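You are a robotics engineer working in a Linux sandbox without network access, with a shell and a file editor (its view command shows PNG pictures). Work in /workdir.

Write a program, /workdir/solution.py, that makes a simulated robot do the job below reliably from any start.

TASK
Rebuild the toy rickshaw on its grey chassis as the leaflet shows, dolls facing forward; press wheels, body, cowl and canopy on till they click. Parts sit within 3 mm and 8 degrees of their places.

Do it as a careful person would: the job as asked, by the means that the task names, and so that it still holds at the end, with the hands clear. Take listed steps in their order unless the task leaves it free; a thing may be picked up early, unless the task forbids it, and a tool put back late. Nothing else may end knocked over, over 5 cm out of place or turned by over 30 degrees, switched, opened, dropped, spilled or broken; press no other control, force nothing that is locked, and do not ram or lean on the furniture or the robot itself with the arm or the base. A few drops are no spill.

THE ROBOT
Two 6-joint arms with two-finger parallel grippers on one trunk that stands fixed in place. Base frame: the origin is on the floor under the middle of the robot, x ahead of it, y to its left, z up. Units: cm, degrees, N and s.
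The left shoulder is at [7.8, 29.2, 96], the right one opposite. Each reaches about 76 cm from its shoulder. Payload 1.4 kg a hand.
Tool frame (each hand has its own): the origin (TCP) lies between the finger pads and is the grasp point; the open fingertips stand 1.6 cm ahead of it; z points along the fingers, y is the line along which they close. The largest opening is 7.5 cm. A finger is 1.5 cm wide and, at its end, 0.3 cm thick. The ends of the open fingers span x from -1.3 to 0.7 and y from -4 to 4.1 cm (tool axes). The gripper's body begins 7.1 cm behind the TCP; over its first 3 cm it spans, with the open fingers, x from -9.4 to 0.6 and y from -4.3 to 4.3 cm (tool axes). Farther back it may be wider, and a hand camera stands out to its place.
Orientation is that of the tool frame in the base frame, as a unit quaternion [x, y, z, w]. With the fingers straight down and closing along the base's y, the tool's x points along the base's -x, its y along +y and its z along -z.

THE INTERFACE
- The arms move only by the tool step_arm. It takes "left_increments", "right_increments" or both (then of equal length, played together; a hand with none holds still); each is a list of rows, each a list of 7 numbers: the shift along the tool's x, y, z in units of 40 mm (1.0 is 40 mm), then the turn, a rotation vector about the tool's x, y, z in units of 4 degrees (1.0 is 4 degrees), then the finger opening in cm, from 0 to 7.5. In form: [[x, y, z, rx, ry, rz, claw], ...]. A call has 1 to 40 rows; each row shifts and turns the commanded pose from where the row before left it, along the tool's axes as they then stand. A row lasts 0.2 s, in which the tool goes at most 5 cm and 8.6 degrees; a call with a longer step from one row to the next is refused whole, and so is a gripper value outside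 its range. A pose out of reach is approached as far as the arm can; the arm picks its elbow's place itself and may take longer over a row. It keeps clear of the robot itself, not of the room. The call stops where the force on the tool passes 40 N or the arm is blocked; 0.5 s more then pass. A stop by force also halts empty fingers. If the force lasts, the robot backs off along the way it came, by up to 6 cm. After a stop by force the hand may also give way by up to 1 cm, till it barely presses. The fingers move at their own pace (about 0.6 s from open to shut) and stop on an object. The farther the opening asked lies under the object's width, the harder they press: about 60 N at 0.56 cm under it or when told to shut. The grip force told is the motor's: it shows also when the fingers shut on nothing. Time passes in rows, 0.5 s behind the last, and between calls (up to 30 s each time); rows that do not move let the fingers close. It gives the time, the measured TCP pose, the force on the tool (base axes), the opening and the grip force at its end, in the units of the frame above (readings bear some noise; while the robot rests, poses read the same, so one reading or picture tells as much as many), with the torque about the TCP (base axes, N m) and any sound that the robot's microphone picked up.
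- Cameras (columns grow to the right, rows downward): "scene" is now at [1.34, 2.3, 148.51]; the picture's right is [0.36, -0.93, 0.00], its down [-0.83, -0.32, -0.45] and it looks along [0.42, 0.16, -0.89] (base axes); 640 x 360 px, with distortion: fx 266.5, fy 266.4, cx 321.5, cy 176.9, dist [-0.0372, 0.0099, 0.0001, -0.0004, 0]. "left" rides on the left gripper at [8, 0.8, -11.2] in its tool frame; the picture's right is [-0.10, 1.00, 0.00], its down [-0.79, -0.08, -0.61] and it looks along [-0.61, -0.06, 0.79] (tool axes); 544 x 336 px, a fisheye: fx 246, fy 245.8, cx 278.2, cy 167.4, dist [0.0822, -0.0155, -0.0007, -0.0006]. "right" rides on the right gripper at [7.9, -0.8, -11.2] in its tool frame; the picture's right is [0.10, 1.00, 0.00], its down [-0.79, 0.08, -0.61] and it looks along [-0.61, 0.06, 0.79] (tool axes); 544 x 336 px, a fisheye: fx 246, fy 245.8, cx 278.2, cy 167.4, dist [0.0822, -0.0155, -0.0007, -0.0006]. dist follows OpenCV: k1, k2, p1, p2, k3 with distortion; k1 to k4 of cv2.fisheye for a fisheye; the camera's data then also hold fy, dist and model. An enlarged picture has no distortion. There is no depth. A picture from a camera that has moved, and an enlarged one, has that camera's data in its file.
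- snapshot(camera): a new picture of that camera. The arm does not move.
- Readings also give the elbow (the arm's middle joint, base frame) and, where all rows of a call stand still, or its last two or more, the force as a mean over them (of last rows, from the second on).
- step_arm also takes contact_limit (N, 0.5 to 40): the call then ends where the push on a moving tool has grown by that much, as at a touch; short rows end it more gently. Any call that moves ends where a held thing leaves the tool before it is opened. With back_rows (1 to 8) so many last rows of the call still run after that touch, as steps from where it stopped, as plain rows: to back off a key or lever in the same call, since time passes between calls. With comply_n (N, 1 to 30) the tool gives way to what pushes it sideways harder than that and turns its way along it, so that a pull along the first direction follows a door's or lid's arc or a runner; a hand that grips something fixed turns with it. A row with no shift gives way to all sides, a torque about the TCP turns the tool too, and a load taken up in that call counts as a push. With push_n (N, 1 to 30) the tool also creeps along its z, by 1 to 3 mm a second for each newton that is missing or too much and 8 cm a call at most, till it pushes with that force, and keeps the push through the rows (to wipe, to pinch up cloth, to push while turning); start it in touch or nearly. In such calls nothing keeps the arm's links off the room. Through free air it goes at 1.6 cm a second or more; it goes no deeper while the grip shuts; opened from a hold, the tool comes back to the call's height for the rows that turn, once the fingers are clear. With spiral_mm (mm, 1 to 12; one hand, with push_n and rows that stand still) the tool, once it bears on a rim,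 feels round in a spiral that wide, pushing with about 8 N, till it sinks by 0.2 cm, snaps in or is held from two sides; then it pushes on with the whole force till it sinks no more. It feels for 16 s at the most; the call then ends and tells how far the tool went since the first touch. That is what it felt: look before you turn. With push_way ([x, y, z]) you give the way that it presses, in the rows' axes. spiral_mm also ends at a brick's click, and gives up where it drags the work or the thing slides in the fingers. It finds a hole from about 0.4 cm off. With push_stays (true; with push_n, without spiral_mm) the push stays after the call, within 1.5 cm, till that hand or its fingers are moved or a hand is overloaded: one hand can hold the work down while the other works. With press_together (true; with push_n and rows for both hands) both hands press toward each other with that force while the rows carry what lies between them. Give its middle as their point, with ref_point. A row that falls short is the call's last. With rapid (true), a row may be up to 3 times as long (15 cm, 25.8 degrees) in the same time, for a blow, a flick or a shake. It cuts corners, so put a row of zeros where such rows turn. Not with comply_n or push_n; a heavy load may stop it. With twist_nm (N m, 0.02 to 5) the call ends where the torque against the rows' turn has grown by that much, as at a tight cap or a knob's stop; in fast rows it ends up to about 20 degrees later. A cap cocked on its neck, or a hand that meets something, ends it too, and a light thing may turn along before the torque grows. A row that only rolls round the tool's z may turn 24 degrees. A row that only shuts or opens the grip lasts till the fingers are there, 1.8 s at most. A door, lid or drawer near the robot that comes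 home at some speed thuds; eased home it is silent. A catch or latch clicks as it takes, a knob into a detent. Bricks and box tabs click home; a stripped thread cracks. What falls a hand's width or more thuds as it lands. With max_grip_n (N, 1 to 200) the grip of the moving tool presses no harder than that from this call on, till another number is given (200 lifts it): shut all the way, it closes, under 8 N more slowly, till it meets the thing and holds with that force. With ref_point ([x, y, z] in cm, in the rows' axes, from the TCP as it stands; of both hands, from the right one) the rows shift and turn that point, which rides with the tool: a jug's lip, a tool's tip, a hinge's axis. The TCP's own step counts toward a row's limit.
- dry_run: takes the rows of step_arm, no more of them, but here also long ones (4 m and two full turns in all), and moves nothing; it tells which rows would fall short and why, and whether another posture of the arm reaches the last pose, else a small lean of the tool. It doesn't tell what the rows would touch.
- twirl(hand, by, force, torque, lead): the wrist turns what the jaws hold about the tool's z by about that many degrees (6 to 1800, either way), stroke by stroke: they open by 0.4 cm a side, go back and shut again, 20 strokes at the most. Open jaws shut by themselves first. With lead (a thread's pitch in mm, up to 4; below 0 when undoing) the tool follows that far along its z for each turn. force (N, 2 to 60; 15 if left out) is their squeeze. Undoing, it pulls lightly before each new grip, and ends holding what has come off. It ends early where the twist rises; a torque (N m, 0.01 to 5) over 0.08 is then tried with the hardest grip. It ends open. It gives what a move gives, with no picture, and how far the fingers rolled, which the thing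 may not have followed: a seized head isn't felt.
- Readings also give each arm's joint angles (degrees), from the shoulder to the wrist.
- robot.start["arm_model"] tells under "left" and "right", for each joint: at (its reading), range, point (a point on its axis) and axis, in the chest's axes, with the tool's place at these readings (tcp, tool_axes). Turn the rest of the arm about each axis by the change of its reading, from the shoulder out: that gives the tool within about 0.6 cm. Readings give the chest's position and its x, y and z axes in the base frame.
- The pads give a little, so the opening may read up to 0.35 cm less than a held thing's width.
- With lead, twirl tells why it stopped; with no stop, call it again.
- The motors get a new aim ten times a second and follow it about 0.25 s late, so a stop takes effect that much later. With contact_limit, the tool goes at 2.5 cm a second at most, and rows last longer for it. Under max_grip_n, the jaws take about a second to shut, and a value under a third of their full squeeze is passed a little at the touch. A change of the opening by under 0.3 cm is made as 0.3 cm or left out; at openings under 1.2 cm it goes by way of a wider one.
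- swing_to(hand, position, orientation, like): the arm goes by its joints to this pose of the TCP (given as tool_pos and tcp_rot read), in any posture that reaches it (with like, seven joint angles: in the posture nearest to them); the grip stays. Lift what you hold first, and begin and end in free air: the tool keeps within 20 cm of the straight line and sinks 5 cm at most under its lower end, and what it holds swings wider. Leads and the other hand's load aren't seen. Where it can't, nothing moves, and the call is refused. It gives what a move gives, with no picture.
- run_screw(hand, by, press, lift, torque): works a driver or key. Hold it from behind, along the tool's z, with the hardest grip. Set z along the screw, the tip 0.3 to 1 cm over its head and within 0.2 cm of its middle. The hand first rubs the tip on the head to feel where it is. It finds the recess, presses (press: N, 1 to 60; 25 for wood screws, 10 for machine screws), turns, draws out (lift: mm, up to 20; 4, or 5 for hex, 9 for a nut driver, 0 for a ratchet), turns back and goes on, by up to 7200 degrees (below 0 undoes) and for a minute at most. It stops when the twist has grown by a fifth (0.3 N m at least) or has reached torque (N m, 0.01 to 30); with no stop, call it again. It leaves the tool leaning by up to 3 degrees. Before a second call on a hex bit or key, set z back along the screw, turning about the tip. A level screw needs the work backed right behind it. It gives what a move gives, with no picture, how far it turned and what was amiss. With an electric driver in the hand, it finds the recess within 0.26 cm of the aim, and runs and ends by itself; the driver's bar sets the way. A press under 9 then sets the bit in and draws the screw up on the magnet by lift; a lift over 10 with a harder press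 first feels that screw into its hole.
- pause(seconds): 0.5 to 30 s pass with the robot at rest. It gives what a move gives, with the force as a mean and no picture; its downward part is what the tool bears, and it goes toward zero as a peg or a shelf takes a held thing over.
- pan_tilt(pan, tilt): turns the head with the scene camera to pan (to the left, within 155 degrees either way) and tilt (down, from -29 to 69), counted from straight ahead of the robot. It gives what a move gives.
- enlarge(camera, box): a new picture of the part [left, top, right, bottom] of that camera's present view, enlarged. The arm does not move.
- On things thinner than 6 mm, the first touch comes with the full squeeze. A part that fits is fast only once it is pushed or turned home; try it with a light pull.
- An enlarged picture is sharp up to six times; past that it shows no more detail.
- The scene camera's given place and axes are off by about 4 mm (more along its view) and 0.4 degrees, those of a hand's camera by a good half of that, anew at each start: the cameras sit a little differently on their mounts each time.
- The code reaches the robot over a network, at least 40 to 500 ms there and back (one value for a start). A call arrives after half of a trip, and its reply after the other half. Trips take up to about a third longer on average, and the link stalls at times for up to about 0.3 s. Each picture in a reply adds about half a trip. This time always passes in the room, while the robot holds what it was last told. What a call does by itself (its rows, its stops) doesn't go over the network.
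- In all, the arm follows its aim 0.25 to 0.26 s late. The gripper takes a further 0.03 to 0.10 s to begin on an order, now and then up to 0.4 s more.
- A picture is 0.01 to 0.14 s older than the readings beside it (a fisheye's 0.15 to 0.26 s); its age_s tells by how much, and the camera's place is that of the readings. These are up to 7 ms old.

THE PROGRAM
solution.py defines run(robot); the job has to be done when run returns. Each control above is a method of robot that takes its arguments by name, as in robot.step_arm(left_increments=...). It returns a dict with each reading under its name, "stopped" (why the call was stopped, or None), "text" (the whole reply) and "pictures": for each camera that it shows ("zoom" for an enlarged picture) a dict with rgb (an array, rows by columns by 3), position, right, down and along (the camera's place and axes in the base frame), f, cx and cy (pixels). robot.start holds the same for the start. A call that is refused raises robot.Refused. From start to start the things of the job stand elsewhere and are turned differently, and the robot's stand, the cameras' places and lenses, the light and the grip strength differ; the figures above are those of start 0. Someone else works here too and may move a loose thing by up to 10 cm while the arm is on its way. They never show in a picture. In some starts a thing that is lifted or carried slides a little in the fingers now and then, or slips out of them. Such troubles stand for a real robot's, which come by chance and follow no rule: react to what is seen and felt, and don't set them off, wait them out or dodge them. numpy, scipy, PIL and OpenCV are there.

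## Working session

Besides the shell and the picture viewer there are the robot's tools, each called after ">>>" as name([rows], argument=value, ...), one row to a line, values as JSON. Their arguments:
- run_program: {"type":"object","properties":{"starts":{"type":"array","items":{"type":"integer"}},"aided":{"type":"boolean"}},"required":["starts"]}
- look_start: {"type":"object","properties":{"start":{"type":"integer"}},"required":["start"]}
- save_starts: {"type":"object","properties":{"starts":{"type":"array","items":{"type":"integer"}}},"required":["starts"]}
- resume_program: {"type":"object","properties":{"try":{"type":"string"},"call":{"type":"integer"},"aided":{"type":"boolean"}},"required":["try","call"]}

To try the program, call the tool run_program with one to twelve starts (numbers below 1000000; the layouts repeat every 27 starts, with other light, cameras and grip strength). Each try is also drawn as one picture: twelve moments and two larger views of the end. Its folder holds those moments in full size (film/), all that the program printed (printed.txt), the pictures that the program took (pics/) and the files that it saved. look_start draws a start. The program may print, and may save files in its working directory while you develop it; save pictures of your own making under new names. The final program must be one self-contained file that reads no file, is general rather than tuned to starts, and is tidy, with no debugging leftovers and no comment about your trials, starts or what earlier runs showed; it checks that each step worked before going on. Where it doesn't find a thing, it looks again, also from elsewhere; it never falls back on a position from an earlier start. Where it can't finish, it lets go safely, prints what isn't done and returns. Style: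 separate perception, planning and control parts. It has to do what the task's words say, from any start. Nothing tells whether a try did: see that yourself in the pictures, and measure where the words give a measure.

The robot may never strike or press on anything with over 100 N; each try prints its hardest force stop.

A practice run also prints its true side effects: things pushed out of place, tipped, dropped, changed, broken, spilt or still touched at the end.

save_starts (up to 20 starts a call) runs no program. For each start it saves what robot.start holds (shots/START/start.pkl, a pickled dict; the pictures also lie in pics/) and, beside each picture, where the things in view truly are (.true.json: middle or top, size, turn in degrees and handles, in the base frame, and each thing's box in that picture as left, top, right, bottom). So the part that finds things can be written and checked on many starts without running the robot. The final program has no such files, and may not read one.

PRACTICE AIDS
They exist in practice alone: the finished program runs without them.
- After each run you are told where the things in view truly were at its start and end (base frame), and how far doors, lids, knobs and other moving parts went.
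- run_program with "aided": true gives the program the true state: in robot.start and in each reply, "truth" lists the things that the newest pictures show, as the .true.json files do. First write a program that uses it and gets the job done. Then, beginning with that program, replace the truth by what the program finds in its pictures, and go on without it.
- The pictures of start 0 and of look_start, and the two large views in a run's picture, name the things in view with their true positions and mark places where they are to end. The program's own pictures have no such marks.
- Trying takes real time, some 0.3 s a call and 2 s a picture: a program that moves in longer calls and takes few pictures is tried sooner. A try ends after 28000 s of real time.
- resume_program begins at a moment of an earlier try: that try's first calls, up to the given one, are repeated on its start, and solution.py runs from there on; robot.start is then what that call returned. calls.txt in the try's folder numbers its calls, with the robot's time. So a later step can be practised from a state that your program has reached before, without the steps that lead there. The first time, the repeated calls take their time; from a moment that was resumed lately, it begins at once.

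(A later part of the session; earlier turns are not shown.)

```bash
cd /workdir; cat src/rig.py src/job.py
```

```text
import itertools
import numpy as np
from geo import *
from kin import *
from belief import *
from parts import *
from plan import moved, GROUND


class Trouble(Exception):
    """A step did not go as it should."""


class Thing(Frame):
    """Something with a shape that lies on the table, sits on another thing or is in a hand."""

    def __init__(self, rig, name, shape):
        super().__init__(rig.belief, None, np.eye(4), 0, 0)
        self.rig, self.name, self.shape = rig, name, shape
        self.found, self.sure, self.failures = False, True, []
        rig.things.append(self)

    @property
    def middle(self):
        return apply(self.pose, self.shape.middle)

    @property
    def holder(self):
        """The hand that carries it, if any."""
        if isinstance(self.parent, Thing):
            return self.parent.holder
        return next((hand for hand in self.rig.hands if hand.tool is self.parent), None)

    @property
    def members(self):
        """The thing and all that sits on it."""
        return [self, *(m for thing in self.rig.things if thing.parent is self and thing.found for m in thing.members)]

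    def upright_frame(self):
        """A frame at its middle with the room's axes, in its own frame."""
        return inv(self.pose) @ pose(self.middle)

    def play(self, cm, degrees):
        """The covariance of a slide by about so much, between the pads or on what it stands on."""
        if isinstance(self.parent, Wrist):
            return spread((cm, cm / 5, cm), (degrees / 4, degrees, degrees / 4), inv(self.local))
        return spread((cm, cm, cm / 4), (degrees / 4, degrees / 4, degrees), self.upright_frame())

    def free_spin(self):
        """The turn of a round thing about its axis that lines its x-z plane up with how it lies or is held."""
        if not self.shape.round or not (self.holder or abs(self.pose[2, 2]) < 0.7):
            return np.eye(4)
        return turn("z", heading(self.local[1]) - 90 if self.holder else heading(self.pose[2]))

    def misses(self, hand, grasps):
        """What it costs that grasps like these have failed before."""
        return sum((4.0 * (who is hand) * ((angle_between(grasps, failed) < 20) & (norm((grasps - failed)[:, :3, 3]) < 1.2))
                    for who, failed in self.failures), np.zeros(len(grasps)))


class Hand:
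    """One arm with its gripper and camera. Poses given to it are true poses, as far as the belief knows them."""

    def __init__(self, rig, side):
        self.rig, self.side, start = rig, side, rig.reply
        self.chain, self.lens = Chain(start, side), Picture(start["pictures"][side])
        self.tool = Wrist(rig.belief, self.chain, *self.reading())
        self.mount = inv(self.tool.read) @ self.lens.pose
        self.camera = Frame(rig.belief, self.tool, self.mount, 0.25, 0.3)
        self.aim, self.claw, self.gripped = self.tool.read, min(7.5, self.width), 0.0
        self.tool.shape = gripper(round(self.width, 2))

    def reading(self):
        reply = self.rig.reply
        read = pose(reply[self.side + "_tool_pos"], Rotation.from_quat(reply[self.side + "_tcp_rot"]).as_matrix())
        return read, np.array(reply[self.side + "_joint angles"])[JOINTS]

    @property
    def width(self):
        return self.rig.reply[self.side + "_width"]

    @property
    def force(self):
        return np.array(self.rig.reply[self.side + "_contact_force"])

    @property
    def joints(self):
        """The true joint angles."""
        return self.tool.true_joints

    @property
    def load(self):
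        return next((thing for thing in self.rig.things if thing.parent is self.tool), None)

    def load_spheres(self):
        if self.load is None:
            return None
        return np.vstack([moved(inv(self.tool.pose) @ member.pose, member.shape.skin) for member in self.load.members])

    def solve(self, goal):
        """The true joint angles of a pose, and how far the motors are from their ends there."""
        joints = self.chain.inverse(goal)
        return joints, self.chain.leeway(joints - np.degrees(self.tool.errors[:6]))

    def steps(self, poses, cm=4.0, degrees=8.0):
        """Steps that lead through poses by no more than so much each."""
        way = [self.tool.read, *map(self.tool.as_read, poses)]
        marks = np.cumsum([0] + [max(norm((b - a)[:3, 3]) / cm, angle_between(a, b) / degrees, 1e-6)
                                 for a, b in zip(way, way[1:])])
        stops = np.interp(np.linspace(0, marks[-1], int(np.ceil(marks[-1])) + 1), marks, np.arange(len(way)))
        legs = np.minimum(stops.astype(int), len(way) - 2)
        way = [blend(way[leg], way[leg + 1], stop - leg) for leg, stop in zip(legs, stops)]
        return [pose_twist(inv(a) @ b) for a, b in zip(way, way[1:])]

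    def steps_to_aim(self, aim, cm=1.0):
        """Steps that bring the commanded pose to `aim`, wherever the tool is."""
        count = int(max(norm((aim - self.aim)[:3, 3]) / cm, angle_between(aim, self.aim) / 6)) + 1
        way = [blend(self.aim, aim, s) for s in np.linspace(0, 1, count + 1)]
        return [pose_twist(inv(a) @ b) for a, b in zip(way, way[1:])]

    def move(self, *poses, cm=4.0, degrees=8.0, still=0, **options):
        return self.rig.drive({self: self.steps(poses, cm, degrees)}, still, **options)

    def miss(self, goal):
        return apart(goal, self.tool.pose)

    def creep(self, goal, within, tries=4):
        """Moves up to a pose till the readings say that the tool is there; tells whether nothing was in the way."""
        free = self.force
        for _ in range(tries):
            if self.miss(goal) < within:
                break
            slack = inv(self.tool.read) @ self.aim
            stopped = self.move(goal, cm=1, degrees=4, still=2, contact_limit=8)
            if stopped or abs(self.force - free)[2] > 3.2 or norm(self.force - free) > 7:
                self.rig.drive({self: self.steps_to_aim(self.tool.read @ slack)})
                return False
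        return self.miss(goal) < 0.3

    def grip(self, width):
        self.claw = min(width, 7.5)
        self.rig.drive({self: []}, 1)

    def rest(self):
        """Waits till the arm is still; stretched out, it swings on after a move."""
        for _ in range(5):
            before = self.tool.read
            self.rig.call("pause", seconds=0.5)
            if apart(before, self.tool.read) < 0.05:
                break

    def picture(self, point=None, radius=None):
        """A picture taken at rest: the whole view, or what lies within `radius` of a point, enlarged."""
        if self.joints[2] < 48:
            self.rest()
        if point is None:
            return Picture(self.rig.call("snapshot", camera=self.side)["pictures"][self.side])
        local = apply(inv(self.camera.pose), point)
        half = np.clip(1.05 * self.lens.focal[0] * np.arctan(radius / norm(local)), 45, 167)
        middle = np.clip(self.lens.pixels(local), half, self.lens.size - half)
        box = [int(v) for v in (*(middle - half), *(middle + half))]
        return Picture(self.rig.call("enlarge", camera=self.side, box=box)["pictures"]["zoom"])


class Rig:
    """The robot, and what is believed about it and the things."""

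    def __init__(self, robot):
        self.robot, self.reply, self.belief, self.things = robot, robot.start, Belief(), []
        self.hands = [Hand(self, side) for side in ("left", "right")]
        self.table = Frame(self.belief, None, shift(z=USUAL_TABLE_HEIGHT), (0, 0, 1.5), 0)
        self.ground = np.minimum(GROUND[..., 0] - 32, 52 - np.abs(GROUND[..., 1]))
        self.site, self.clicks, self.disturbed, self.fences = None, 0, False, [(UNSEEN, self.table.pose)]

    def other(self, hand):
        return self.hands[hand is self.hands[0]]

    @property
    def level(self):
        return self.table.pose[2, 3]

    @property
    def scenery(self):
        free = [thing for thing in self.things if thing.found and not isinstance(thing.parent, Thing)]
        return [*(member for thing in free for member in thing.members), *(hand.tool for hand in self.hands)]

    def call(self, control, ways=(), **arguments):
        """Uses a control and takes in its readings; `ways` are the hands with the poses that they are to pass."""
        try:
            reply = getattr(self.robot, control)(**arguments)
        except self.robot.Refused as refusal:
            raise Trouble(f"{control} was refused: {refusal}")
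        self.reply = {**self.reply, **reply, "stopped": reply.get("stopped") or "out of reach" in reply["text"]}
        self.clicks += any(sound in str(reply.get("heard")) for sound in ("snap", "click"))
        for hand in self.hands if "left_tool_pos" in reply else ():
            hand.tool.moved_to(*hand.reading(), () if self.reply["stopped"] else dict(ways).get(hand, ()))
            hand.tool.shape = gripper(round(hand.width, 2))
        return self.reply

    def drive(self, moves, still=0, **options):
        """Plays the steps of one hand or of both together, then some still rows. Tells why it stopped, if it did."""
        count, stopped = max(map(len, moves.values())) + still, None
        moves = {hand: np.vstack([*steps, np.zeros((count - len(steps), 6))]) for hand, steps in moves.items()}
        for start in range(0, count, 40):
            rows, shifts = {}, {}
            for hand, steps in moves.items():
                steps = steps[start:start + 40]
                rows[hand.side + "_increments"] = [[*row, float(hand.claw)] for row in (steps / ROW_UNITS).tolist()]
                shifts[hand] = np.array(list(itertools.accumulate(map(twist_pose, steps), np.matmul)))
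            ways = [(hand, hand.tool.read @ shifts[hand]) for hand in moves]
            stopped = self.call("step_arm", ways, **rows, **options)["stopped"]
            for hand in moves:
                hand.aim = hand.tool.read if stopped else hand.aim @ shifts[hand][-1]
            self._mind_loads(moves, stopped)
            if stopped:
                break
        return stopped

    def _mind_loads(self, moving, stopped):
        """Notes what has slipped out of a hand."""
        for hand in self.hands:
            thing = hand.load
            left = hand in moving and len(moving) == 1 and "left the tool" in str(stopped)
            if thing and hand.claw == 0 and (left or hand.width < max(hand.gripped - 0.9, hand.gripped / 2)):
                thing.attach(self.table)
                thing.found = False
                raise Trouble(f"the {thing.name} slipped out of the {hand.side} hand")


USUAL_TABLE_HEIGHT = 74.0
ROW_UNITS = np.repeat([4, np.radians(4)], 3)
from collections import Counter
import numpy as np
from geo import *
from scout import *

DECK = 1.2
BODY_AT, COWL_AT, CANOPY_AT = shift(3.52, 0, DECK), shift(12.01, 0, DECK), shift(6.33, 0, DECK + 2.7)
WHEELS_AT = [shift(x, side * y, 0.7) @ turn("x", -90 * side) for x, y in ((2.82, 2.56), (14.73, 0.42)) for side in (1, -1)]
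BODY_VIA, CANOPY_VIA = (np.array([shift(x, y, z) @ turn("x", roll) for x, y, z, roll in way]) for way in (
    [(0, 0.3, 1.5, 0), (0, 0.3, 1.25, 7), (0, -0.15, 1.25, 7), (0, -0.3, 0.98, 0)],
    [(-0.25, -0.22, 0.85, 0), (-0.25, -0.22, 0.53, 6), (-0.25, 0.15, 0.53, 6), (-0.25, 0.3, 0.27, 0), (0.12, 0.3, 0.27, 0)]))
MOUNTS = dict(  # for each part in the leaflet's order, what makes up its Seat
    body=("chassis", BODY_AT, (1.35, 0.8), True, 0, BODY_VIA),
    cowl=("chassis", COWL_AT, (0.8,), True),
    seat=("chassis", shift(8.89, 0, DECK), (0.73,), False),
    bench=("chassis", BODY_AT @ shift(-1.24, 0, 0.9), (2.3, 0.6), False, 0.2),
    handlebar=("chassis", COWL_AT @ shift(-0.9, 0, 2.68), (0.98,), False),
    driver=("seat", shift(z=1.99), (0.8,), False, 0.25),
    passenger=("bench", shift(z=1.3), (0.8,), False, 0.3),
    canopy=("chassis", CANOPY_AT, (2.3, 0.65, 0.12), True, -0.25, CANOPY_VIA),
    suitcase=("chassis", CANOPY_AT @ shift(-1.75, 0, 5.61), (0.8,), False))
SPINNERS = "handlebar", "driver", "passenger"
PARTS = dict(chassis=CHASSIS, body=BODY, cowl=COWL, seat=SEAT, bench=BENCH, handlebar=HANDLEBAR, driver=DRIVER,
             passenger=PASSENGER, canopy=CANOPY, suitcase=SUITCASE)


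class Job:
    """Builds the rickshaw in the leaflet's order."""

    def __init__(self, robot):
        self.rig = rig = Rig(robot)
        self.eyes = Eyes(rig)
        self.worker = Worker(rig, self.eyes)
        self.parts = {name: Thing(rig, name, shape) for name, shape in PARTS.items()}
        self.wheels = [Thing(rig, "wheel", WHEEL) for _ in WHEELS_AT]
        self.chassis = self.parts["chassis"]
        self.scout = Scout(rig, self.eyes, self.worker)
        self.stationed = False

    def steps_left(self):
        """What is still to do, in its order: a label, a method and its arguments."""
        rig, mounted = self.rig, sum(wheel not in self.rig.things for wheel in self.wheels)
        return [*[("look around", self.look_around)] * (rig.site is None),
                *((f"mount wheel {n + 1}", self.mount_wheel, at) for n, at in enumerate(WHEELS_AT) if n >= mounted),
                *[("stand the chassis on its wheels", self.station)] * (not self.is_standing()),
                *((f"mount the {name}", self.mount, name) for name in MOUNTS if not self.is_mounted(name))]

    def is_standing(self):
        return self.stationed and not self.chassis.holder and self.chassis.pose[2, 2] > 0.95

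    def seat_of(self, name):
        carrier, *rest = MOUNTS[name]
        return Seat(self.parts[carrier], *rest)

    def is_mounted(self, name):
        return self.parts[name] not in self.rig.things or self.seat_of(name).holds(self.parts[name])

    def run(self):
        tries, smooth = Counter(), True
        while self.steps_left() and tries[self.steps_left()[0][0]] < 7:
            label = self.steps_left()[0][0]
            tries[label] += 1
            smooth = self.attempt(label, smooth, tries[label])
        self.finish()

    def attempt(self, label, smooth, count):
        """Does the next step, after a new look if the last one went wrong; tells whether this one went well."""
        try:
            if not smooth and self.rig.site is not None:
                thorough, self.rig.disturbed = self.rig.disturbed or count in (3, 5), False
                self.scout.search(thorough)
            for _, action, *arguments in self.steps_left()[:1]:
                action(*arguments)
            return True
        except Trouble as trouble:
            print(f"Trying to {label}: {trouble}")
            return False

    def finish(self):
        """Puts down what is still held, takes the hands away and tells how things stand."""
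        left = [label for label, *_ in self.steps_left()]
        for hand in self.rig.hands:
            try:
                if hand.load:
                    self.worker.set_aside(hand.load)
                self.worker.go(hand, self.worker.parking(hand))
            except Trouble as trouble:
                print(f"Clearing the {hand.side} hand: {trouble}")
        print("Not done: " + ", ".join(left) if left else "The rickshaw is built.")

    def look_around(self):
        for hand in self.rig.hands:
            self.eyes.know_fingers(hand)
        self.scout.survey()
        self.choose_site()

    def choose_site(self):
        """Ranks the places for the vehicle, also by how many parts can be brought there without a new grasp."""
        places, costs = sites(self.rig, self.chassis)
        if not len(places):
            raise Trouble("there is no free place on the table")
        for name, (carrier, local, *_) in MOUNTS.items():
            thing = self.parts[name]
            if thing.found and thing.parent is self.rig.table and carrier == "chassis":
                seats = places @ shift(-7.5, 0, 1.05) @ local @ turn("z", np.arange(0, 360, 360 / thing.shape.alike))[:, None]
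                costs = costs + carrying_costs(self.rig, thing, seats).min(0)
        order = np.argsort(costs)[:60]
        self.rig.site = places[order[0]]
        return places[order], costs[order]

    def station(self):
        """Stands the vehicle on its wheels where both hands reach it."""
        places, costs = self.choose_site()
        rest = min((rest for rest, _ in self.chassis.shape.rests), key=lambda rest: -rest[2, 2])
        if not self.worker.lay(self.chassis, [(places @ rest, 2 * (costs - costs[0]))]):
            raise Trouble("the chassis can't be stood on its wheels")
        self.rig.site, self.stationed = pose(self.chassis.middle * [1, 1, 0] + self.rig.level * UP), True

    def merge(self, thing, seat):
        """A part that has clicked on is from now on a piece of the chassis."""
        self.chassis.shape = self.chassis.shape.joined(thing.shape, seat.local)
        self.rig.things.remove(thing)

    def mount_wheel(self, local):
        rig, worker, chassis = self.rig, self.worker, self.chassis
        seat = Seat(chassis, local, (0.8,), True, 0.4 * (abs(local[1, 3]) < 1))
        loose = [wheel for wheel in self.wheels if wheel in rig.things]
        wheel = min(loose, key=lambda wheel: (not wheel.holder, not wheel.found, norm(wheel.middle - rig.site[:3, 3])))
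        presser = rig.other(chassis.holder) if chassis.holder else rig.hands[
            distances_out(rig, np.array([wheel.middle for wheel in loose])).sum(1).argmin()]
        holder = rig.other(presser)
        for _ in range(3):
            worker.fetch(chassis, lambda hand, grasps: holding_costs(grasps, local) + (0 if hand is holder else np.inf))
            worker.fetch(wheel, lambda hand, grasps: pressing_costs(grasps) + (0 if hand is presser else np.inf))
            if chassis.holder:
                break
        else:
            raise Trouble("the chassis and a wheel can't be held at once")
        options = []
        for spin in turn("z", np.arange(0, 360, 30) - heading(inv(wheel.local)[:3, 1])):
            holding, pressing = inv(local @ spin) @ inv(chassis.local), inv(wheel.local)
            gap = gap_between(hand_spheres(pressing, presser.width + 0.8), hand_spheres(holding, holder.width))
            found = gap > 0.4 and meeting(rig, (holder, holding, holder.width), (presser, shift(z=1) @ pressing, presser.width), 45, 4)
            if found:
                options.append((found[0] + penalty(gap, 1.2, 0.4) + 3 * (local @ spin @ pressing)[0, 1] ** 2, spin, found[1] @ holding))
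        if not options:
            wheel.failures.append((presser, inv(wheel.local)))
            worker.set_aside(wheel)
            raise Trouble("the hands can't meet")
        _, spin, holding = min(options, key=lambda option: option[0])
        seat = seat._replace(local=local @ spin)
        worker.go(holder, holding, still=3)
        worker.may_have_slid(chassis)
        worker.check_hold(chassis)
        worker.insert(wheel, seat)
        self.merge(wheel, seat)

    def mount(self, name):
        rig, worker, thing, seat = self.rig, self.worker, self.parts[name], self.seat_of(name)
        seats, depths = [seat._replace(local=seat.local @ turn("z", spin)) for spin in (0, 180)[:thing.shape.alike]], seat.depths
        if thing.shape.round and thing.found and not thing.holder:
            self.scout.face(thing)
        hand = worker.fetch(thing, lambda hand, grasps: np.min([mounting_costs(hand, thing, grasps, seat) for seat in seats], 0))
        held = present_grasp(thing)
        seat = min(seats, key=lambda seat: mounting_costs(hand, thing, held, seat)[0])
        worker.go(hand, seat.above(depths[0] + 2.5) @ held.pose[0], still=1)
        tools = seat.pose @ pose(np.outer([0, depths[0] + 1.6], UP)) @ held.pose[0]
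        point, watcher = apply(seat.pose, 0.8 * UP), rig.other(hand)
        own = unit((point - apply(tools[0], hand.camera.local[:3, 3])) * [1, 1, 0])
        points = apply(seat.above(depths[-1]), thing.shape.corners[::1 + len(thing.shape.corners) // 16])
        screens = [(hand.tool.shape, shift(z=depths[-1]) @ tools[0]), *((part.shape, part.pose) for part in self.chassis.members)]
        worker.view(watcher, point, lambda sights: 5 * ((sights @ own) ** 2 + sights[:, 2] ** 2) + 6 * hidden(points, sights, screens),
                    keep_off=np.vstack(arm_spheres(hand, tools, hand.solve(tools)[0], hand.width + SPARE, hand.load_spheres())))
        if not any(self.eyes.measure(who, self.chassis.members, self.chassis.middle, 10)[0] for who in (watcher, hand)):
            self.chassis.found = False
            raise Trouble("the chassis is not where it was")
        worker.insert(thing, seat)
        if seat.clicks:
            self.merge(thing, seat)
        else:
            self.check_seat(thing, seat, [hand, watcher])

    def check_seat(self, thing, seat, hands):
        """Sees how a part sits that has just been let go, and whether the other loose ones have kept their places."""
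        others = [part for part in self.chassis.members if part not in (thing, *self.worker.carriers(seat))]
        thing.loosen(spread(0.1, 2, pose(thing.shape.middle)))
        for part in others:
            part.loosen(spread(0.02, (0.5, 0.5, 7 if part.name in SPINNERS else 1)))
        thing.found = any(self.worker.look_at_seat(hands, thing, seat, others))
        if not seat.holds(thing):
            raise Trouble(f"the {thing.name} does not sit right")
        self.rig.belief.tell(seat.carrier, thing, seat.local, (0.04, 0.04, 0.02), (0.7, 0.7, 60))


def holding_costs(grasps, wheel_at):
    """How well grasps of the chassis suit the pressing on of a wheel."""
    tools, costs = grasps.pose, np.full(len(grasps.pose), np.inf)
    fit = np.flatnonzero((np.abs(tools[:, 2, 2]) > 0.8) & (np.abs(tools[:, 1, 1]) > 0.95))
    spheres = hand_spheres(tools[fit], grasps.width[fit])
    gaps = np.min([WHEEL.gap(wheel_at @ shift(z=height), spheres) for height in (0, 1, 2, 3)], 0)
    axle = apply(inv(tools[fit]), wheel_at[:3, 3])
    costs[fit] = penalty(gaps, 0.8, 0.25) + 2 * penalty(-norm(axle - UP), -2, -4.5) + 2 * (axle[:, 0] < 0) + 12 * (1 - np.abs(tools[fit, 2, 2]))
    return costs


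def pressing_costs(grasps):
    """How well grasps of a wheel suit pressing it on: from the spokes' side, with the fingers short of its back."""
    clear = lowest(hand_spheres(grasps.pose, grasps.width)) > 0.02
    return np.where(clear & (lean(grasps.pose) < 50), (lean(grasps.pose) / 22) ** 2, np.inf)


def carrying_costs(rig, thing, seats):
    """What it costs, beyond the cheapest grasp, to bring a thing straight from where it lies to each seat."""
    grasps, totals, least = grasps_of(thing.shape), [], np.inf
    for hand in rig.hands:
        costs = visit_costs(hand, thing.shape, grasps, thing.pose[None])[0] + grasps.cost
        best = np.argsort(costs)[:40]
        tools = seats[..., None, :, :] @ grasps.pose[best]
        totals.append((costs[best] + reach_cost(hand, tools, shift(z=3) @ tools, tools @ shift(z=-3.5))).min(-1))
        least = min(least, costs.min())
    return np.minimum(np.min(totals, 0) - least, Ways.PUT) if np.isfinite(least) else np.zeros(seats.shape[:-2])


def mounting_costs(hand, thing, grasps, seat):
    """How well grasps suit bringing a part down on its seat."""
    tools = seat.pose @ grasps.pose
    costs = reach_cost(hand, tools, shift(z=seat.depths[0] + 1.6) @ tools, tools @ shift(z=-3.5))
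    costs = np.where(lean(tools) < 80, costs + (lean(tools) / (25 if seat.clicks else 45)) ** 2, np.inf)
    return Room(hand, [thing], alone=True).crowding(costs, tools, grasps.width)
```

```bash
cd /workdir; cat src/steps.py
```

```text
from collections import namedtuple
import numpy as np
from geo import *
from rig import *
from plan import *
from eyes import *


class Seat(namedtuple("Seat", "carrier local depths clicks lead via", defaults=[0, ()])):
    """A part's place on another thing. It goes in along its own -z and may touch at the given depths before home.
    Down to the last of them it is led so far ahead along the carrier's x, to pass clear of what stands behind it.
    Where the fit is too tight to be hit, it is edged in to the last depth by way of some poses."""

    @property
    def pose(self):
        return self.carrier.pose @ self.local

    def above(self, height, aside=(0, 0), led=True):
        return self.carrier.pose @ shift(self.lead * led) @ self.local @ shift(*aside, height)

    def offset(self, thing):
        """By how many cm and degrees a thing is off this place."""
        nearest = thing.shape.nearest_alike(self.pose, thing.pose)
        return norm(apply(nearest, thing.shape.middle) - thing.middle), angle_between(nearest, thing.pose)

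    def holds(self, thing):
        cm, degrees = self.offset(thing)
        return thing.found and thing.parent is self.carrier and cm < 0.24 and degrees < 5.5


class Worker:
    """What the hands can do with a thing."""

    def __init__(self, rig, eyes):
        self.rig, self.eyes = rig, eyes

    def go(self, hand, goal, still=0, together=False):
        """Moves a hand through the room. Unless they work together, the other one makes way if it has to."""
        width, room, mate = max(hand.width, hand.claw), Room(hand), self.rig.other(hand)
        arrived = arm_spheres(hand, goal, hand.solve(goal)[0], width, room.load)
        hindered = min(gap_between(arrived, room.mate), 9 if mate.load is None else mate.load.shape.gap(mate.load.pose, arrived, 9)) < 3
        for berth in (3.5, 8):
            route = Room(hand).route(goal, width, berth) if together or not hindered else None
            if route is None and not together:
                self.make_way(mate, arrived)
                route = Room(hand).route(goal, width, berth)
            route = route or Room(hand).route(goal, width, 1.5)
            if route is None:
                raise Trouble(f"the {hand.side} hand has no free way")
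            if not hand.move(*route, cm=3 if hand.load else 4, still=still):
                return
        self.rig.disturbed = True
        raise Trouble(f"the {hand.side} hand was stopped on its way")

    def make_way(self, hand, spheres):
        outward = np.sign(hand.chain.base[1]) * hand.chain.signs[0]
        room = Room(hand)
        goals = [hand.chain.pose(room.raised(hand.joints + [outward * swing, 0, 0, 0, 0, 0], height))
                 for swing in (15, 30, 45) for height in (1, 6, 14)]
        for goal in [*(goals if hand.load else []), self.parking(hand), *goals]:
            own = arm_spheres(hand, goal, hand.solve(goal)[0], hand.width, room.load)
            if gap_between(own, spheres) > 4 and room.gaps(goal, hand.width, room.load) > 1.5:
                route = room.route(goal, hand.width)
                if route:
                    hand.move(*route)
                    return

    def parking(self, hand):
        x, y, _ = hand.chain.base
        return shift(x + 20, y + 5 * np.sign(y), self.rig.level + 24) @ turn("y", 180)

    def view(self, hand, point, wish, distances=(18, 22, 27), keep_off=None):
        """Brings a hand's camera to where it sees a point, clear also of some spheres; tells whether it could."""
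        room, later = Room(hand), Room(hand)
        if keep_off is not None:
            later.mate = np.vstack([later.mate, keep_off])
        for goal, _ in zip(viewpoints(hand, point, wish, distances, later), range(6)):
            route = room.route(goal, max(hand.width, hand.claw))
            if route and not hand.move(*route, still=3):
                return True
        return False

    def rise(self, hand, height=11):
        """Lifts a hand that is down among the things."""
        room = Room(hand)
        lack = height - room.heights(hand.tool.pose, hand.width)
        if lack > 1:
            hand.move(*(room.route(hand.chain.pose(room.raised(hand.joints, lack)), hand.width, 1.5) or [hand.tool.pose]))

    def back_off(self, hand, distance=3.5):
        hand.move(hand.tool.pose @ shift(z=-distance), cm=1.5, still=3)

    def hover(self, thing, step):
        """The grasp, drawn back till the fingers are well clear of the thing."""
        backs = step.grasp @ pose(np.outer(-np.arange(3, 8.0), UP))
        clear = thing.shape.gap(np.eye(4), hand_spheres(backs, step.hand.claw)) > 1.2
        return backs[np.argmax(clear) if clear.any() else -1]

    def neighbours(self, thing, within):
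        return [other for other in self.rig.things if other.found and other is not thing and not other.holder
                and other.shape.reach < 10 and norm(other.middle - thing.middle) < within]

    def take(self, thing, step):
        hand = step.hand
        thing.failures.append((hand, step.grasp))
        hand.claw = min(7.5, step.width + 2.4)
        self.go(hand, thing.pose @ self.hover(thing, step), still=3)
        radius = max(thing.shape.reach + 1.5, 5)
        if not self.eyes.measure(hand, [thing, *self.neighbours(thing, radius + 1)], radius=radius)[0]:
            thing.failures.pop()
            thing.found = False
            raise Trouble(f"the {thing.name} is not where it was")
        goal = thing.pose @ step.grasp
        if hand.solve(goal)[1] < 1 or Room(hand, thing.members).gaps(goal, step.width + TIGHT, table=False) < -0.1:
            return
        self.close_in(thing, step)
        thing.attach(hand.tool)
        thing.loosen(spread((0.08, 0.12, 0.05), 2, step.grasp))
        self.know_pinch(thing, step)
        thing.failures.pop()
        hand.move(shift(z=2.5) @ hand.tool.pose, cm=1.2, still=3)
        self.check_hold(thing)

    def close_in(self, thing, step):
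        """From hovering to a grip that has the width of the pinch."""
        hand = step.hand
        hand.claw = opening = Room(hand, thing.members, alone=True).opening(thing.pose @ step.grasp, step.width)
        hand.move(thing.pose @ step.grasp @ shift(z=-2), cm=2, still=3, contact_limit=10)
        self.eyes.measure(hand, [thing])
        goal = thing.pose @ step.grasp
        hand.creep(goal, 0.1, 5)
        if hand.miss(goal) < 0.35:
            hand.grip(0)
            hand.gripped = hand.width
            if abs(hand.width + PAD_GIVE - step.width) < 0.22:
                return
            hand.grip(opening)
        self.back_off(hand, 4.5)
        thing.loosen(spread(0.4, 6, pose(thing.shape.middle)))
        thing.found = bool(thing.holder) or len(thing.failures) % 2 == 1
        raise Trouble(f"the {thing.name} was not gripped as planned")

    def know_pinch(self, thing, step):
        """The pads have centred the thing between them and turned it square."""
        now = inv(thing.local)
        miss = pose_twist(inv(step.grasp) @ now)
        square = step.grasp @ twist_pose(miss * [1, 0, 1, 0, 1, 0])
        if thing.shape.round:
            axial = pose(square[:3, 3], frame_along(UP, square[:3, 1]))
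            self.rig.belief.tell(step.hand.tool, thing, inv(square) @ axial, (1, 0.04, 1), (1, 20, 20), axial)
        else:
            self.rig.belief.tell(step.hand.tool, thing, np.eye(4), (1, 0.04, 1), (1, 20, 1.5), square)

    def check_hold(self, thing):
        if not self.eyes.measure(thing.holder, [thing])[0]:
            thing.loosen(thing.play(0.3, 6))

    def put(self, thing, step):
        hand = step.hand
        self.go(hand, shift(z=2.5) @ step.place @ inv(thing.local), still=3)
        self.may_have_slid(thing)
        self.check_hold(thing)
        goal = step.place @ inv(thing.local)
        if not hand.creep(shift(z=0.4) @ goal, 0.2, 2) and hand.miss(goal) > 0.65:
            hand.move(shift(z=4) @ hand.tool.pose, cm=1.5)
            self.rig.disturbed = True
            raise Trouble(f"something lies where the {thing.name} was to be put")
        free = hand.force
        for _ in range(6):
            aim = hand.aim
            self.rig.drive({hand: hand.steps_to_aim(shift(z=-0.15) @ aim)})
            if (hand.force - free)[2] > 2:
                break
        self.release(thing, self.rig.table, aim)
        thing.loosen(spread((0.1, 0.1, 0.05), 2, thing.upright_frame()))
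        if not self.eyes.measure(hand, [thing])[0]:
            thing.found = False
            raise Trouble(f"the {thing.name} is not where it was put")

    def may_have_slid(self, thing):
        thing.loosen(thing.play(0.06, 1.5))

    def release(self, thing, onto, aim):
        hand = thing.holder
        self.rig.drive({hand: hand.steps_to_aim(aim)})
        thing.attach(onto)
        hand.grip(Room(hand, thing.members, alone=True).opening(hand.tool.pose, hand.width + PAD_GIVE))
        self.back_off(hand)

    def hand_over(self, thing, step):
        giver, taker = thing.holder, step.hand
        self.go(giver, step.place @ inv(thing.local), still=1)
        self.may_have_slid(thing)
        self.check_hold(thing)
        taker.claw = min(7.5, step.width + 2.0)
        thing.failures.append((taker, step.grasp))
        self.go(taker, thing.pose @ self.hover(thing, step), still=3, together=True)
        for hand in (taker, giver):
            self.eyes.measure(hand, [thing, self.rig.other(hand).tool], radius=thing.shape.reach + 3)
        self.close_in(thing, step)
        thing.failures.pop()
        thing.attach(taker.tool)
        giver.grip(giver.width + 0.8)
        self.back_off(giver, 4.5)
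        thing.loosen(spread(0.1, 2.5, step.grasp))
        self.check_hold(thing)

    def bring(self, thing, purpose):
        """Gets a thing into a hand, held as a purpose needs it."""
        for _ in range(10):
            if not thing.found:
                raise Trouble(f"the {thing.name} is not found")
            hands = [hand for hand in self.rig.hands if hand.load in (None, thing)]
            step = Ways(self.rig, thing, purpose, hands).next_step()
            if step is None:
                break
            if step.kind == "keep":
                return step.hand
            {"take": self.take, "put": self.put, "pass": self.hand_over}[step.kind](thing, step)
        return None

    def lay(self, thing, choices):
        """Puts a thing down at the best of some places; tells whether there was a way.
        Each choice holds places at which the thing lies alike, and their costs."""
        places = np.concatenate([places for places, _ in choices])

        def costs(hand, grasps):
            return np.vstack([visit_costs(hand, thing.shape, grasps, places) + extra[:, None] for places, extra in choices])

        hand = self.bring(thing, lambda hand, grasps: costs(hand, grasps).min(0))
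        if hand:
            held = present_grasp(thing)
            left = Room(hand, alone=True).crowding(costs(hand, held)[:, 0], places @ held.pose, held.width.repeat(len(places)))
            if np.isfinite(left.min()):
                self.put(thing, Step("put", hand, held.pose[0], held.width[0], places[left.argmin()]))
                return True
        return False

    def set_aside(self, thing):
        """Puts a thing down on a free spot away from where it is, in whichever steady way it can, and best upright."""
        choices = []
        for rest, steadiness in thing.shape.rests:
            places, costs = free_places(self.rig, thing, rest @ inv(thing.free_spin())) if steadiness >= 8 else ([], [])
            if len(places):
                near = norm(apply(places, thing.shape.middle) - thing.middle) < 12
                choices.append((places, costs + 6 * near + penalty(steadiness, 18, 8) + 3 * (rest[2, 2] < 0.9)))
        if not (choices and self.lay(thing, choices)):
            raise Trouble(f"the {thing.name} can't be put aside")

    def hindrance(self, thing, purpose):
        """A thing in a hand, or a loose one nearby, without which there would be a way."""
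        for hand in self.rig.hands:
            if hand.load not in (None, thing):
                return hand.load
        for other in sorted(self.neighbours(thing, 16), key=lambda other: norm(other.middle - thing.middle)):
            if other.parent is self.rig.table and other.members == [other] and other.shape.pinches:
                other.found = False
                step = Ways(self.rig, thing, purpose, self.rig.hands).next_step()
                other.found = True
                if step:
                    return other
        return None

    def fetch(self, thing, purpose):
        """Like `bring`, but what hinders is first put aside if there is no other way."""
        for _ in range(3):
            hand = self.bring(thing, purpose)
            hindrance = None if hand else self.hindrance(thing, purpose)
            if hindrance is None:
                break
            self.set_aside(hindrance)
        if hand is None:
            thing.found = bool(thing.holder)
            raise Trouble(f"no grasp of the {thing.name} will do")
        return hand

    def look_at_seat(self, hands, thing, seat, also=()):
        point = apply(seat.pose, thing.shape.middle * [1, 1, 0.5] + 0.5 * UP)
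        things = [*self.carriers(seat), thing, *also]
        return [self.eyes.measure(hand, things, point, max(thing.shape.reach + 1.5, 5))[things.index(thing)] for hand in hands]

    @staticmethod
    def carriers(seat):
        carrier = seat.carrier
        return [carrier.parent, carrier] if isinstance(carrier.parent, Thing) else [carrier]

    def line_up(self, thing, seat, aim):
        """From hovering over its seat, brings a thing to just short of its last touch, guided by both cameras.
        Tells whether it came there freely."""
        hand = thing.holder

        def look():
            if not any(self.look_at_seat([hand, self.rig.other(hand)], thing, seat)):
                hand.move(seat.above(seat.depths[0] + 2.5) @ inv(thing.local), cm=1.5, still=3)
                thing.loosen(thing.play(0.6, 15))
                raise Trouble(f"the {thing.name} is not seen in the hand")

        self.may_have_slid(thing)
        look()
        for depth in seat.depths:
            edgewise = len(seat.via) and depth == seat.depths[-1]
            if not (self.edge_in(thing, seat) if edgewise else hand.creep(seat.above(depth + 0.35, aim) @ inv(thing.local), 0.2, 2)):
                return False
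            for _ in range(3):
                look()
                goal = seat.above(depth + 0.15, aim, depth > seat.depths[-1]) @ inv(thing.local)
                aside = norm(((goal - hand.tool.pose)[:3, 3] @ seat.pose[:3, :3])[:2])
                if not hand.creep(goal, 0.055):
                    return False
                if aside < 0.15:
                    break
        return True

    def edge_in(self, thing, seat):
        """Lets one side of a part in first and leans it on the vehicle, which gives way, till the other side follows."""
        hand, free = thing.holder, thing.holder.force
        stopped = hand.move(*(seat.pose @ seat.via @ inv(thing.local)), cm=0.12, degrees=1.5, still=2, contact_limit=14)
        self.jostled(seat, 0.25)
        return not stopped and (hand.force - free)[2] < 4.5

    def jostled(self, seat, cm):
        """The vehicle may have been pushed by so much at a seat."""
        base = self.carriers(seat)[0]
        base.loosen(spread((cm, cm, 0.03), (0.3, 0.3, 0.6 + 5 * cm), inv(base.pose) @ seat.pose))

    def push_home(self, thing, seat, aim, misses):
        """Pushes along the seat's axis in small steps and eases off again; tells whether the thing went home.
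        A hand that holds the carrier keeps it in its place. Where the thing bears on the rim is added to `misses`."""
        hand, holder, rig = thing.holder, seat.carrier.holder, self.rig
        axes, free, clicks = seat.pose[:3, :3], hand.force, rig.clicks
        slack = {who: inv(who.tool.read) @ who.aim for who in (hand, holder) if who}
        anchor, home, push, touches = holder and holder.tool.pose, False, 0, []
        for _ in range(40):
            *aside, height = (inv(seat.pose) @ thing.pose)[:3, 3]
            steering = 0.7 * (push < 2 and height > seat.depths[-1] - 0.2)
            moves = {hand: hand.steps_to_aim(pose(axes @ (*steering * (aim - aside), -0.2)) @ hand.aim)}
            if holder:
                moves[holder] = holder.steps([anchor], 1.5, 4)
            stopped = rig.drive(moves)
            push, (*aside, height) = (hand.force - free) @ axes[:, 2], (inv(seat.pose) @ thing.pose)[:3, 3]
            if push > 1.5 and height > seat.depths[-1] - 0.25:
                touches.append(aside)
            deep = height < max(0.3, 0.5 * seat.depths[-1])
            home = rig.clicks > clicks if seat.clicks else deep and push > (3 if height < 0.08 else 9)
            if home or stopped or push > (33 if deep else 12 if height < seat.depths[-1] - 0.25 else 6.5):
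                break
        rig.drive({who: who.steps_to_aim(who.tool.read @ rest) for who, rest in slack.items()})
        misses += touches[:1]
        return home

    def insert(self, thing, seat):
        """Brings a held thing into its seat and lets go of it."""
        hand, clicks, misses = thing.holder, self.rig.clicks, []
        self.go(hand, seat.above(seat.depths[0] + 1.6) @ inv(thing.local), still=3, together=True)
        for _ in range(8):
            aim = likeliest_aim(misses)
            if self.line_up(thing, seat, aim) and self.push_home(thing, seat, aim, misses) or seat.clicks and self.rig.clicks > clicks:
                break
            entered = (inv(seat.pose) @ thing.pose)[2, 3] < seat.depths[-1] + 0.1
            way = [seat.above(seat.depths[-1] + 0.6, led=False), seat.above(seat.depths[0] + 0.9)]
            hand.move(*(way[0 if entered else 1:] @ inv(thing.local)), cm=1, still=3)
            self.jostled(seat, 0.1)
        else:
            thing.failures.append((hand, inv(thing.local)))
            raise Trouble(f"the {thing.name} does not go home")
        self.release(thing, seat.carrier, hand.aim)
        self.jostled(seat, 0.08)
```

```bash
cd /workdir; sed -n 1,260p src/plan.py
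```

```text
import functools
from collections import namedtuple
import numpy as np
from scipy.spatial import cKDTree
from scipy.spatial.distance import cdist
from geo import *
from parts import *


def _hand_spheres():
    """Spheres (x, y, z, radius) in the tool frame that stand for the shut hand, and how each moves as it opens."""
    sections, rows = np.array(FINGER_SECTIONS)[::-1], []
    for z in (1.48, 1.25, 0.95, 0.6, 0.2, -0.25, -0.8, -1.4, -2.1, -2.9, -3.8, -4.8, -5.9):
        xf, a, b, xb, c, d = (np.interp(z, sections[:, 0], column) for column in sections.T[1:])
        for s in np.linspace(0, 1, 4 if z > 0.9 else 6):
            inner, outer = a + s * (c - a), b + s * (d - b)
            radius = (outer - inner) / 2
            x = xf - 0.7 * radius + s * (xb - xf + 1.4 * radius)
            rows += [(x, side * (inner + radius), z, radius - 0.03 * min(z, 0), side / 2) for side in (-1, 1)]
    rows += [(x, y, -7.9, 1.9, 0) for x in np.linspace(-8.2, -0.5, 4) for y in np.linspace(-4.2, 4.2, 5)]
    rows += [(x, 0, -12.2, 1.5, 0) for x in (0, 2, 4, 6)]
    rows = np.array([*rows, (8.75, 0, -12.2, 3.0, 0), (-4.4, 0, -12.5, 4.0, 0), (-4.4, 0, -17, 5.0, 0)])
    return rows[:, :4], np.outer(rows[:, 4], (0, 1, 0, 0))


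HAND, OPENING = _hand_spheres()


def moved(t, spheres):
    points = apply(t, spheres[..., :3])
    return np.concatenate([points, np.broadcast_to(spheres[..., 3:], (*points.shape[:-1], 1))], -1)


def hand_spheres(tools, width):
    return moved(tools, HAND + np.multiply.outer(width, OPENING))


def arm_spheres(hand, tools, joints, width, load=None):
    """Spheres in the room for an arm with its hand and the spheres that ride in it."""
    axes = hand.chain.forward(joints)[1]
    links = np.stack([axes[..., a, :] + s * (axes[..., a + 1, :] - axes[..., a, :])
                      for a in (1, 2) for s in (0.25, 0.5, 0.75, 1)], -2)
    links = np.concatenate([links, np.full_like(links[..., :1], 5.5)], -1)
    return np.concatenate([hand_spheres(tools, width), links, *([] if load is None else [moved(tools, load)])], -2)


def lowest(spheres):
    return (spheres[..., 2] - spheres[..., 3]).min(-1)


def gap_between(spheres, others):
    """The gap between each of some sets of spheres and one other set."""
    flat = spheres.reshape(-1, 4)
    gaps = np.full(len(flat), 9.0)
    low, high = others[:, :3].min(0) - 13, others[:, :3].max(0) + 13
    near = np.all((flat[:, :3] > low) & (flat[:, :3] < high), 1)
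    gaps[near] = (cdist(flat[near, :3], others[:, :3]) - others[:, 3]).min(1) - flat[near, 3]
    return gaps.reshape(spheres.shape[:-1]).min(-1)


def in_batches(function, tools, widths):
    widths = np.broadcast_to(widths, len(tools))
    return np.concatenate([[], *(function(tools[i:i + 100], widths[i:i + 100]) for i in range(0, len(tools), 100))])


def penalty(room, ample, least):
    """The cost of having so much room: none if it is ample, endless under the least."""
    return np.where(room < least, np.inf, 4 * np.clip((ample - room) / (ample - least), 0, 1) ** 2)


def reach_cost(hand, tools, *others):
    """How awkward it is for a hand to reach tool poses, and with each the poses that go with it."""
    return penalty(np.min([hand.solve(t)[1] for t in (tools, *others)], 0), 20, 3)


class Room:
    """What a hand has to keep clear of, as things stand now; with `alone`, the other arm is thought away."""

    def __init__(self, hand, ignore=(), alone=False):
        rig, mate = hand.rig, hand.rig.other(hand)
        self.hand, self.level = hand, rig.level
        self.placed = [(thing.shape, thing.pose) for thing in rig.things if thing.found and thing not in ignore
                       and thing.holder is not hand and not (alone and thing.holder)]
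        self.placed += [(BASE_PLATE, np.eye(4)), (MAST, np.eye(4)), *rig.fences]
        self.mate = None if alone else arm_spheres(mate, mate.tool.pose, mate.joints, mate.width)
        self.load = hand.load_spheres()

    def gaps(self, tools, width, load=None, table=True):
        """The least clearance of the arm at each pose, up to 2 cm."""
        return self.clearances(tools, width, load, table).min(0)

    def clearances(self, tools, width, load=None, table=True):
        """How far the arm is at each pose from the things, and from the other arm."""
        spheres = arm_spheres(self.hand, tools, self.hand.solve(tools)[0], width, load)
        flat = spheres[..., :3].reshape(-1, 3)
        low, high = flat.min(0), flat.max(0)
        gaps = [shape.gap(t, spheres) for shape, t in self.placed
                if norm(apply(t, shape.middle) - np.clip(apply(t, shape.middle), low, high)) < shape.reach + 7]
        gaps.append(np.minimum(lowest(spheres) - self.level + (0 if table else 0.7), 2))
        return np.array([np.min(gaps, 0), gaps[-1] + 9 if self.mate is None else gap_between(spheres, self.mate)])

    def crowding(self, costs, tools, widths):
        """Adds to the finite costs of grasping at tool poses what the nearness of things costs."""
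        costs, open_ = costs.copy(), np.flatnonzero(np.isfinite(costs))
        gaps = functools.partial(self.gaps, table=False)
        added = penalty(in_batches(gaps, tools[open_], widths[open_] + SPARE), 0.7, 0.02)
        tight = open_[added > 3]
        added[added > 3] = 3 + penalty(in_batches(gaps, tools[tight], widths[tight] + TIGHT), 0.7, -0.03)
        costs[open_] += added
        return costs

    def opening(self, tool, width):
        """How wide the fingers may open about something of this width."""
        return min(7.5, width + np.clip(SPARE + 2 * self.gaps(tool, width + SPARE, table=False) - 0.4, TIGHT, SPARE))

    def route(self, goal, width, berth=3.5):
        """Poses that lead to `goal` clear of everything, and by so much of the other arm; or None."""
        hand = self.hand
        start, (end, leeway) = hand.joints, hand.solve(goal)
        if leeway < 0:
            return None
        ends = hand.chain.pose(np.array([start, end]))
        tight, low = self.clearances(ends, width, self.load), self.heights(ends, width)
        for vias in self._detours(start, end):
            corners = [start, *vias, end]
            poses = hand.chain.pose(np.vstack([np.linspace(a, b, 2 + int(np.abs(b - a) @ [1, 1, 0.8, 0.5, 0.4, 0.3] / 3))[1:]
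                                               for a, b in zip(corners, corners[1:])]))
            away = cdist(poses[:, :3, 3], ends[:, :3, 3]) + angle_between(poses[:, None], ends) / 20
            needs = np.minimum([[1.5], [berth]], np.min(tight[:, None] - 0.1 + 0.2 * away, 2))
            cruising = np.minimum(5, np.min(low - 2 + 0.5 * cdist(poses[:, :2, 3], ends[:, :2, 3]), 1))
            if np.all(self.heights(poses, width) > cruising) and all(
                    np.all(self.clearances(poses[::stride], width, self.load) >= needs[:, ::stride]) for stride in (6, 1)):
                return [*poses[:-1], goal]
        return None

    def heights(self, tools, width):
        """How far the hand and its load are over the table."""
        spheres = [hand_spheres(tools, width), *([] if self.load is None else [moved(tools, self.load)])]
        return lowest(np.concatenate(spheres, -2)) - self.level

    def raised(self, joints, height):
        """Joint angles with the tool higher up, and nearer to the shoulder where it has to be."""
        t = self.hand.chain.pose(joints)
        inward = unit((self.hand.chain.base - t[:3, 3]) * [1, 1, 0])
        found, leeway = self.hand.solve(pose(np.outer([0, 2, 5, 9, 14], inward) + height * UP) @ t)
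        return found[np.argmax(leeway > 1)] if leeway.max() > 1 else joints

    def drawn_back(self, joints, distance):
        found, leeway = self.hand.solve(self.hand.chain.pose(joints) @ shift(z=-distance))
        return found if leeway > 1 else joints

    def _detours(self, start, end):
        yield []
        for way in (3, 7, 14):
            for aside in (self.raised, self.drawn_back):
                first, last = aside(start, way), aside(end, way)
                yield from ([first], [last], [first, last])
        random = np.random.default_rng(0)
        for _ in range(80):
            first, last = (random.choice([self.raised, self.drawn_back])(q, random.uniform(2, 14)) for q in (start, end))
            middle = first + (last - first) * random.uniform(0, 1, 6) + random.normal(0, 1, 6) * [15, 0, 0, 0, 10, 20]
            middle = self.raised(middle + [0, -random.uniform(0, 30), 0, 0, 0, 0], random.uniform(0, 8))
            if self.hand.chain.leeway(middle) > 2:
                yield [first, middle, last]


Grasps = namedtuple("Grasps", "pose width cost")  # tool poses in a thing's frame, with what belongs to each
SPARE, TIGHT = 1.0, 0.45  # by how much the fingers open wider than what they take, with room and without
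PAD_GIVE = 0.09  # by how much the opening reads less than what is gripped
PAD_POINTS = [(0.25, 1.34, 5.0), (0.27, 1.22, 2.0), (-0.1, 1.22, 2.5), (0, 1.05, 1.0), (-0.12, 0.62, 0.3), (-0.25, 0.17, 0.0)]


@functools.lru_cache(maxsize=32)
def grasps_of(shape):
    """Every way to close the fingers on a shape's pinches without touching it elsewhere."""
    poses, widths, costs = [], [], []
    for middle, axis, width, cost in shape.pinches:
        for sign in (1, -1):
            closing = sign * direction(axis)
            first = pose(middle, frame_along(-UP if abs(closing[2]) < 0.5 else (1, 0, 0), closing))
            for x, z, shallowness in PAD_POINTS:
                poses += list(first @ turn("y", np.arange(0, 360, 9)) @ shift(-x, 0, -z))
                widths += [width] * 40
                costs += [cost + shallowness] * 40
    poses, widths, costs = np.array(poses), np.array(widths), np.array(costs)
    free = in_batches(lambda tools, width: shape.gap(np.eye(4), hand_spheres(tools, width + 0.4)), poses, widths) > 0.05
    return Grasps(poses[free], widths[free], costs[free])


def present_grasp(thing):
    """The grasp in which a thing is held. It can be kept, but not be taken anew."""
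    return Grasps(inv(thing.local)[None], np.array([thing.holder.width + PAD_GIVE]), np.array([np.inf]))


def lean(tools):
    """By how many degrees tools point away from straight down."""
    return angle_to(tools[..., :3, 2], -UP)


def visit_costs(hand, shape, grasps, places):
    """For each place and grasp, how awkward it is to have the hand there. At all places the shape lies alike."""
    support = apply(places[0], shape.corners)[:, 2].min()
    least = np.where(np.isfinite(grasps.cost), 0.04, -0.15)
    clear = np.flatnonzero(lowest(hand_spheres(places[0] @ grasps.pose, grasps.width + SPARE)) > support + least)
    costs = np.full((len(places), len(grasps.pose)), np.inf)
    for row, place in zip(costs, places):
        tools = place @ grasps.pose[clear]
        row[clear] = reach_cost(hand, tools, tools @ shift(z=-3), shift(z=2.5) @ tools) + (lean(tools) / 40) ** 2
    return costs


Step = namedtuple("Step", "kind hand grasp width place")


class Ways:
    """Finds the cheapest chain of takes, puts and handovers that ends in a grasp fit for a purpose.
    `purpose(hand, grasps)` gives each grasp's cost for it. A state is a hand together with a grasp."""

    PUT, PASS = 6.0, 16.0

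    def __init__(self, rig, thing, purpose, hands):
        self.rig, self.thing, self.hands = rig, thing, hands
        self.spin, self.holder = thing.free_spin(), thing.holder
        self.grasps = grasps_of(thing.shape)._replace(pose=self.spin @ grasps_of(thing.shape).pose)
        if self.holder:
            self.grasps = Grasps(*map(np.concatenate, zip(self.grasps, present_grasp(thing))))
        self.count = len(self.grasps.pose)
        self.grip_costs = np.concatenate([self.grasps.cost + thing.misses(hand, self.grasps.pose) for hand in hands])
        self.end_costs = np.concatenate([purpose(hand, self.grasps) for hand in hands])
        self.rooms = [Room(hand, thing.members, alone=True) for hand in hands]
        self.places, self.place_costs, self.visits = np.zeros((0, 4, 4)), np.zeros(0), np.zeros((0, len(self.grip_costs)))
        self.handy, self.passes, self.checked = [], None, set()
        if self.holder:
            self.start = np.full(len(self.grip_costs), np.inf)
            self.start[(hands.index(self.holder) + 1) * self.count - 1] = 0
        else:
            self.start = self._crowded(thing.pose, self._visits(thing.pose[None])[0]) + self.grip_costs

    def next_step(self):
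        """What to do now; None if there is no way."""
        for widen, good_enough in ((None, self.PUT + 3), (self._add_places, self.PASS + 12), (self._add_passes, np.inf)):
            if widen:
                widen()
            cost, states, vias = self._cheapest()
            while cost < good_enough and not self._confirm(states, vias):
                cost, states, vias = self._cheapest()
            if cost < good_enough:
                self.cost, self.plan = cost, (states, vias)
                if not self.holder or not vias:
                    return self._step("keep" if self.holder else "take", states[0])
                if vias[0] >= 0:
                    return self._step("put", states[0], self.places[vias[0]])
                return self._step("pass", states[1], self._meeting(*states[:2]))
        return None

    def _step(self, kind, state, place=None):
        hand, grasp = divmod(state, self.count)
        return Step(kind, self.hands[hand], self.grasps.pose[grasp], self.grasps.width[grasp], place)

    def _visits(self, places):
```

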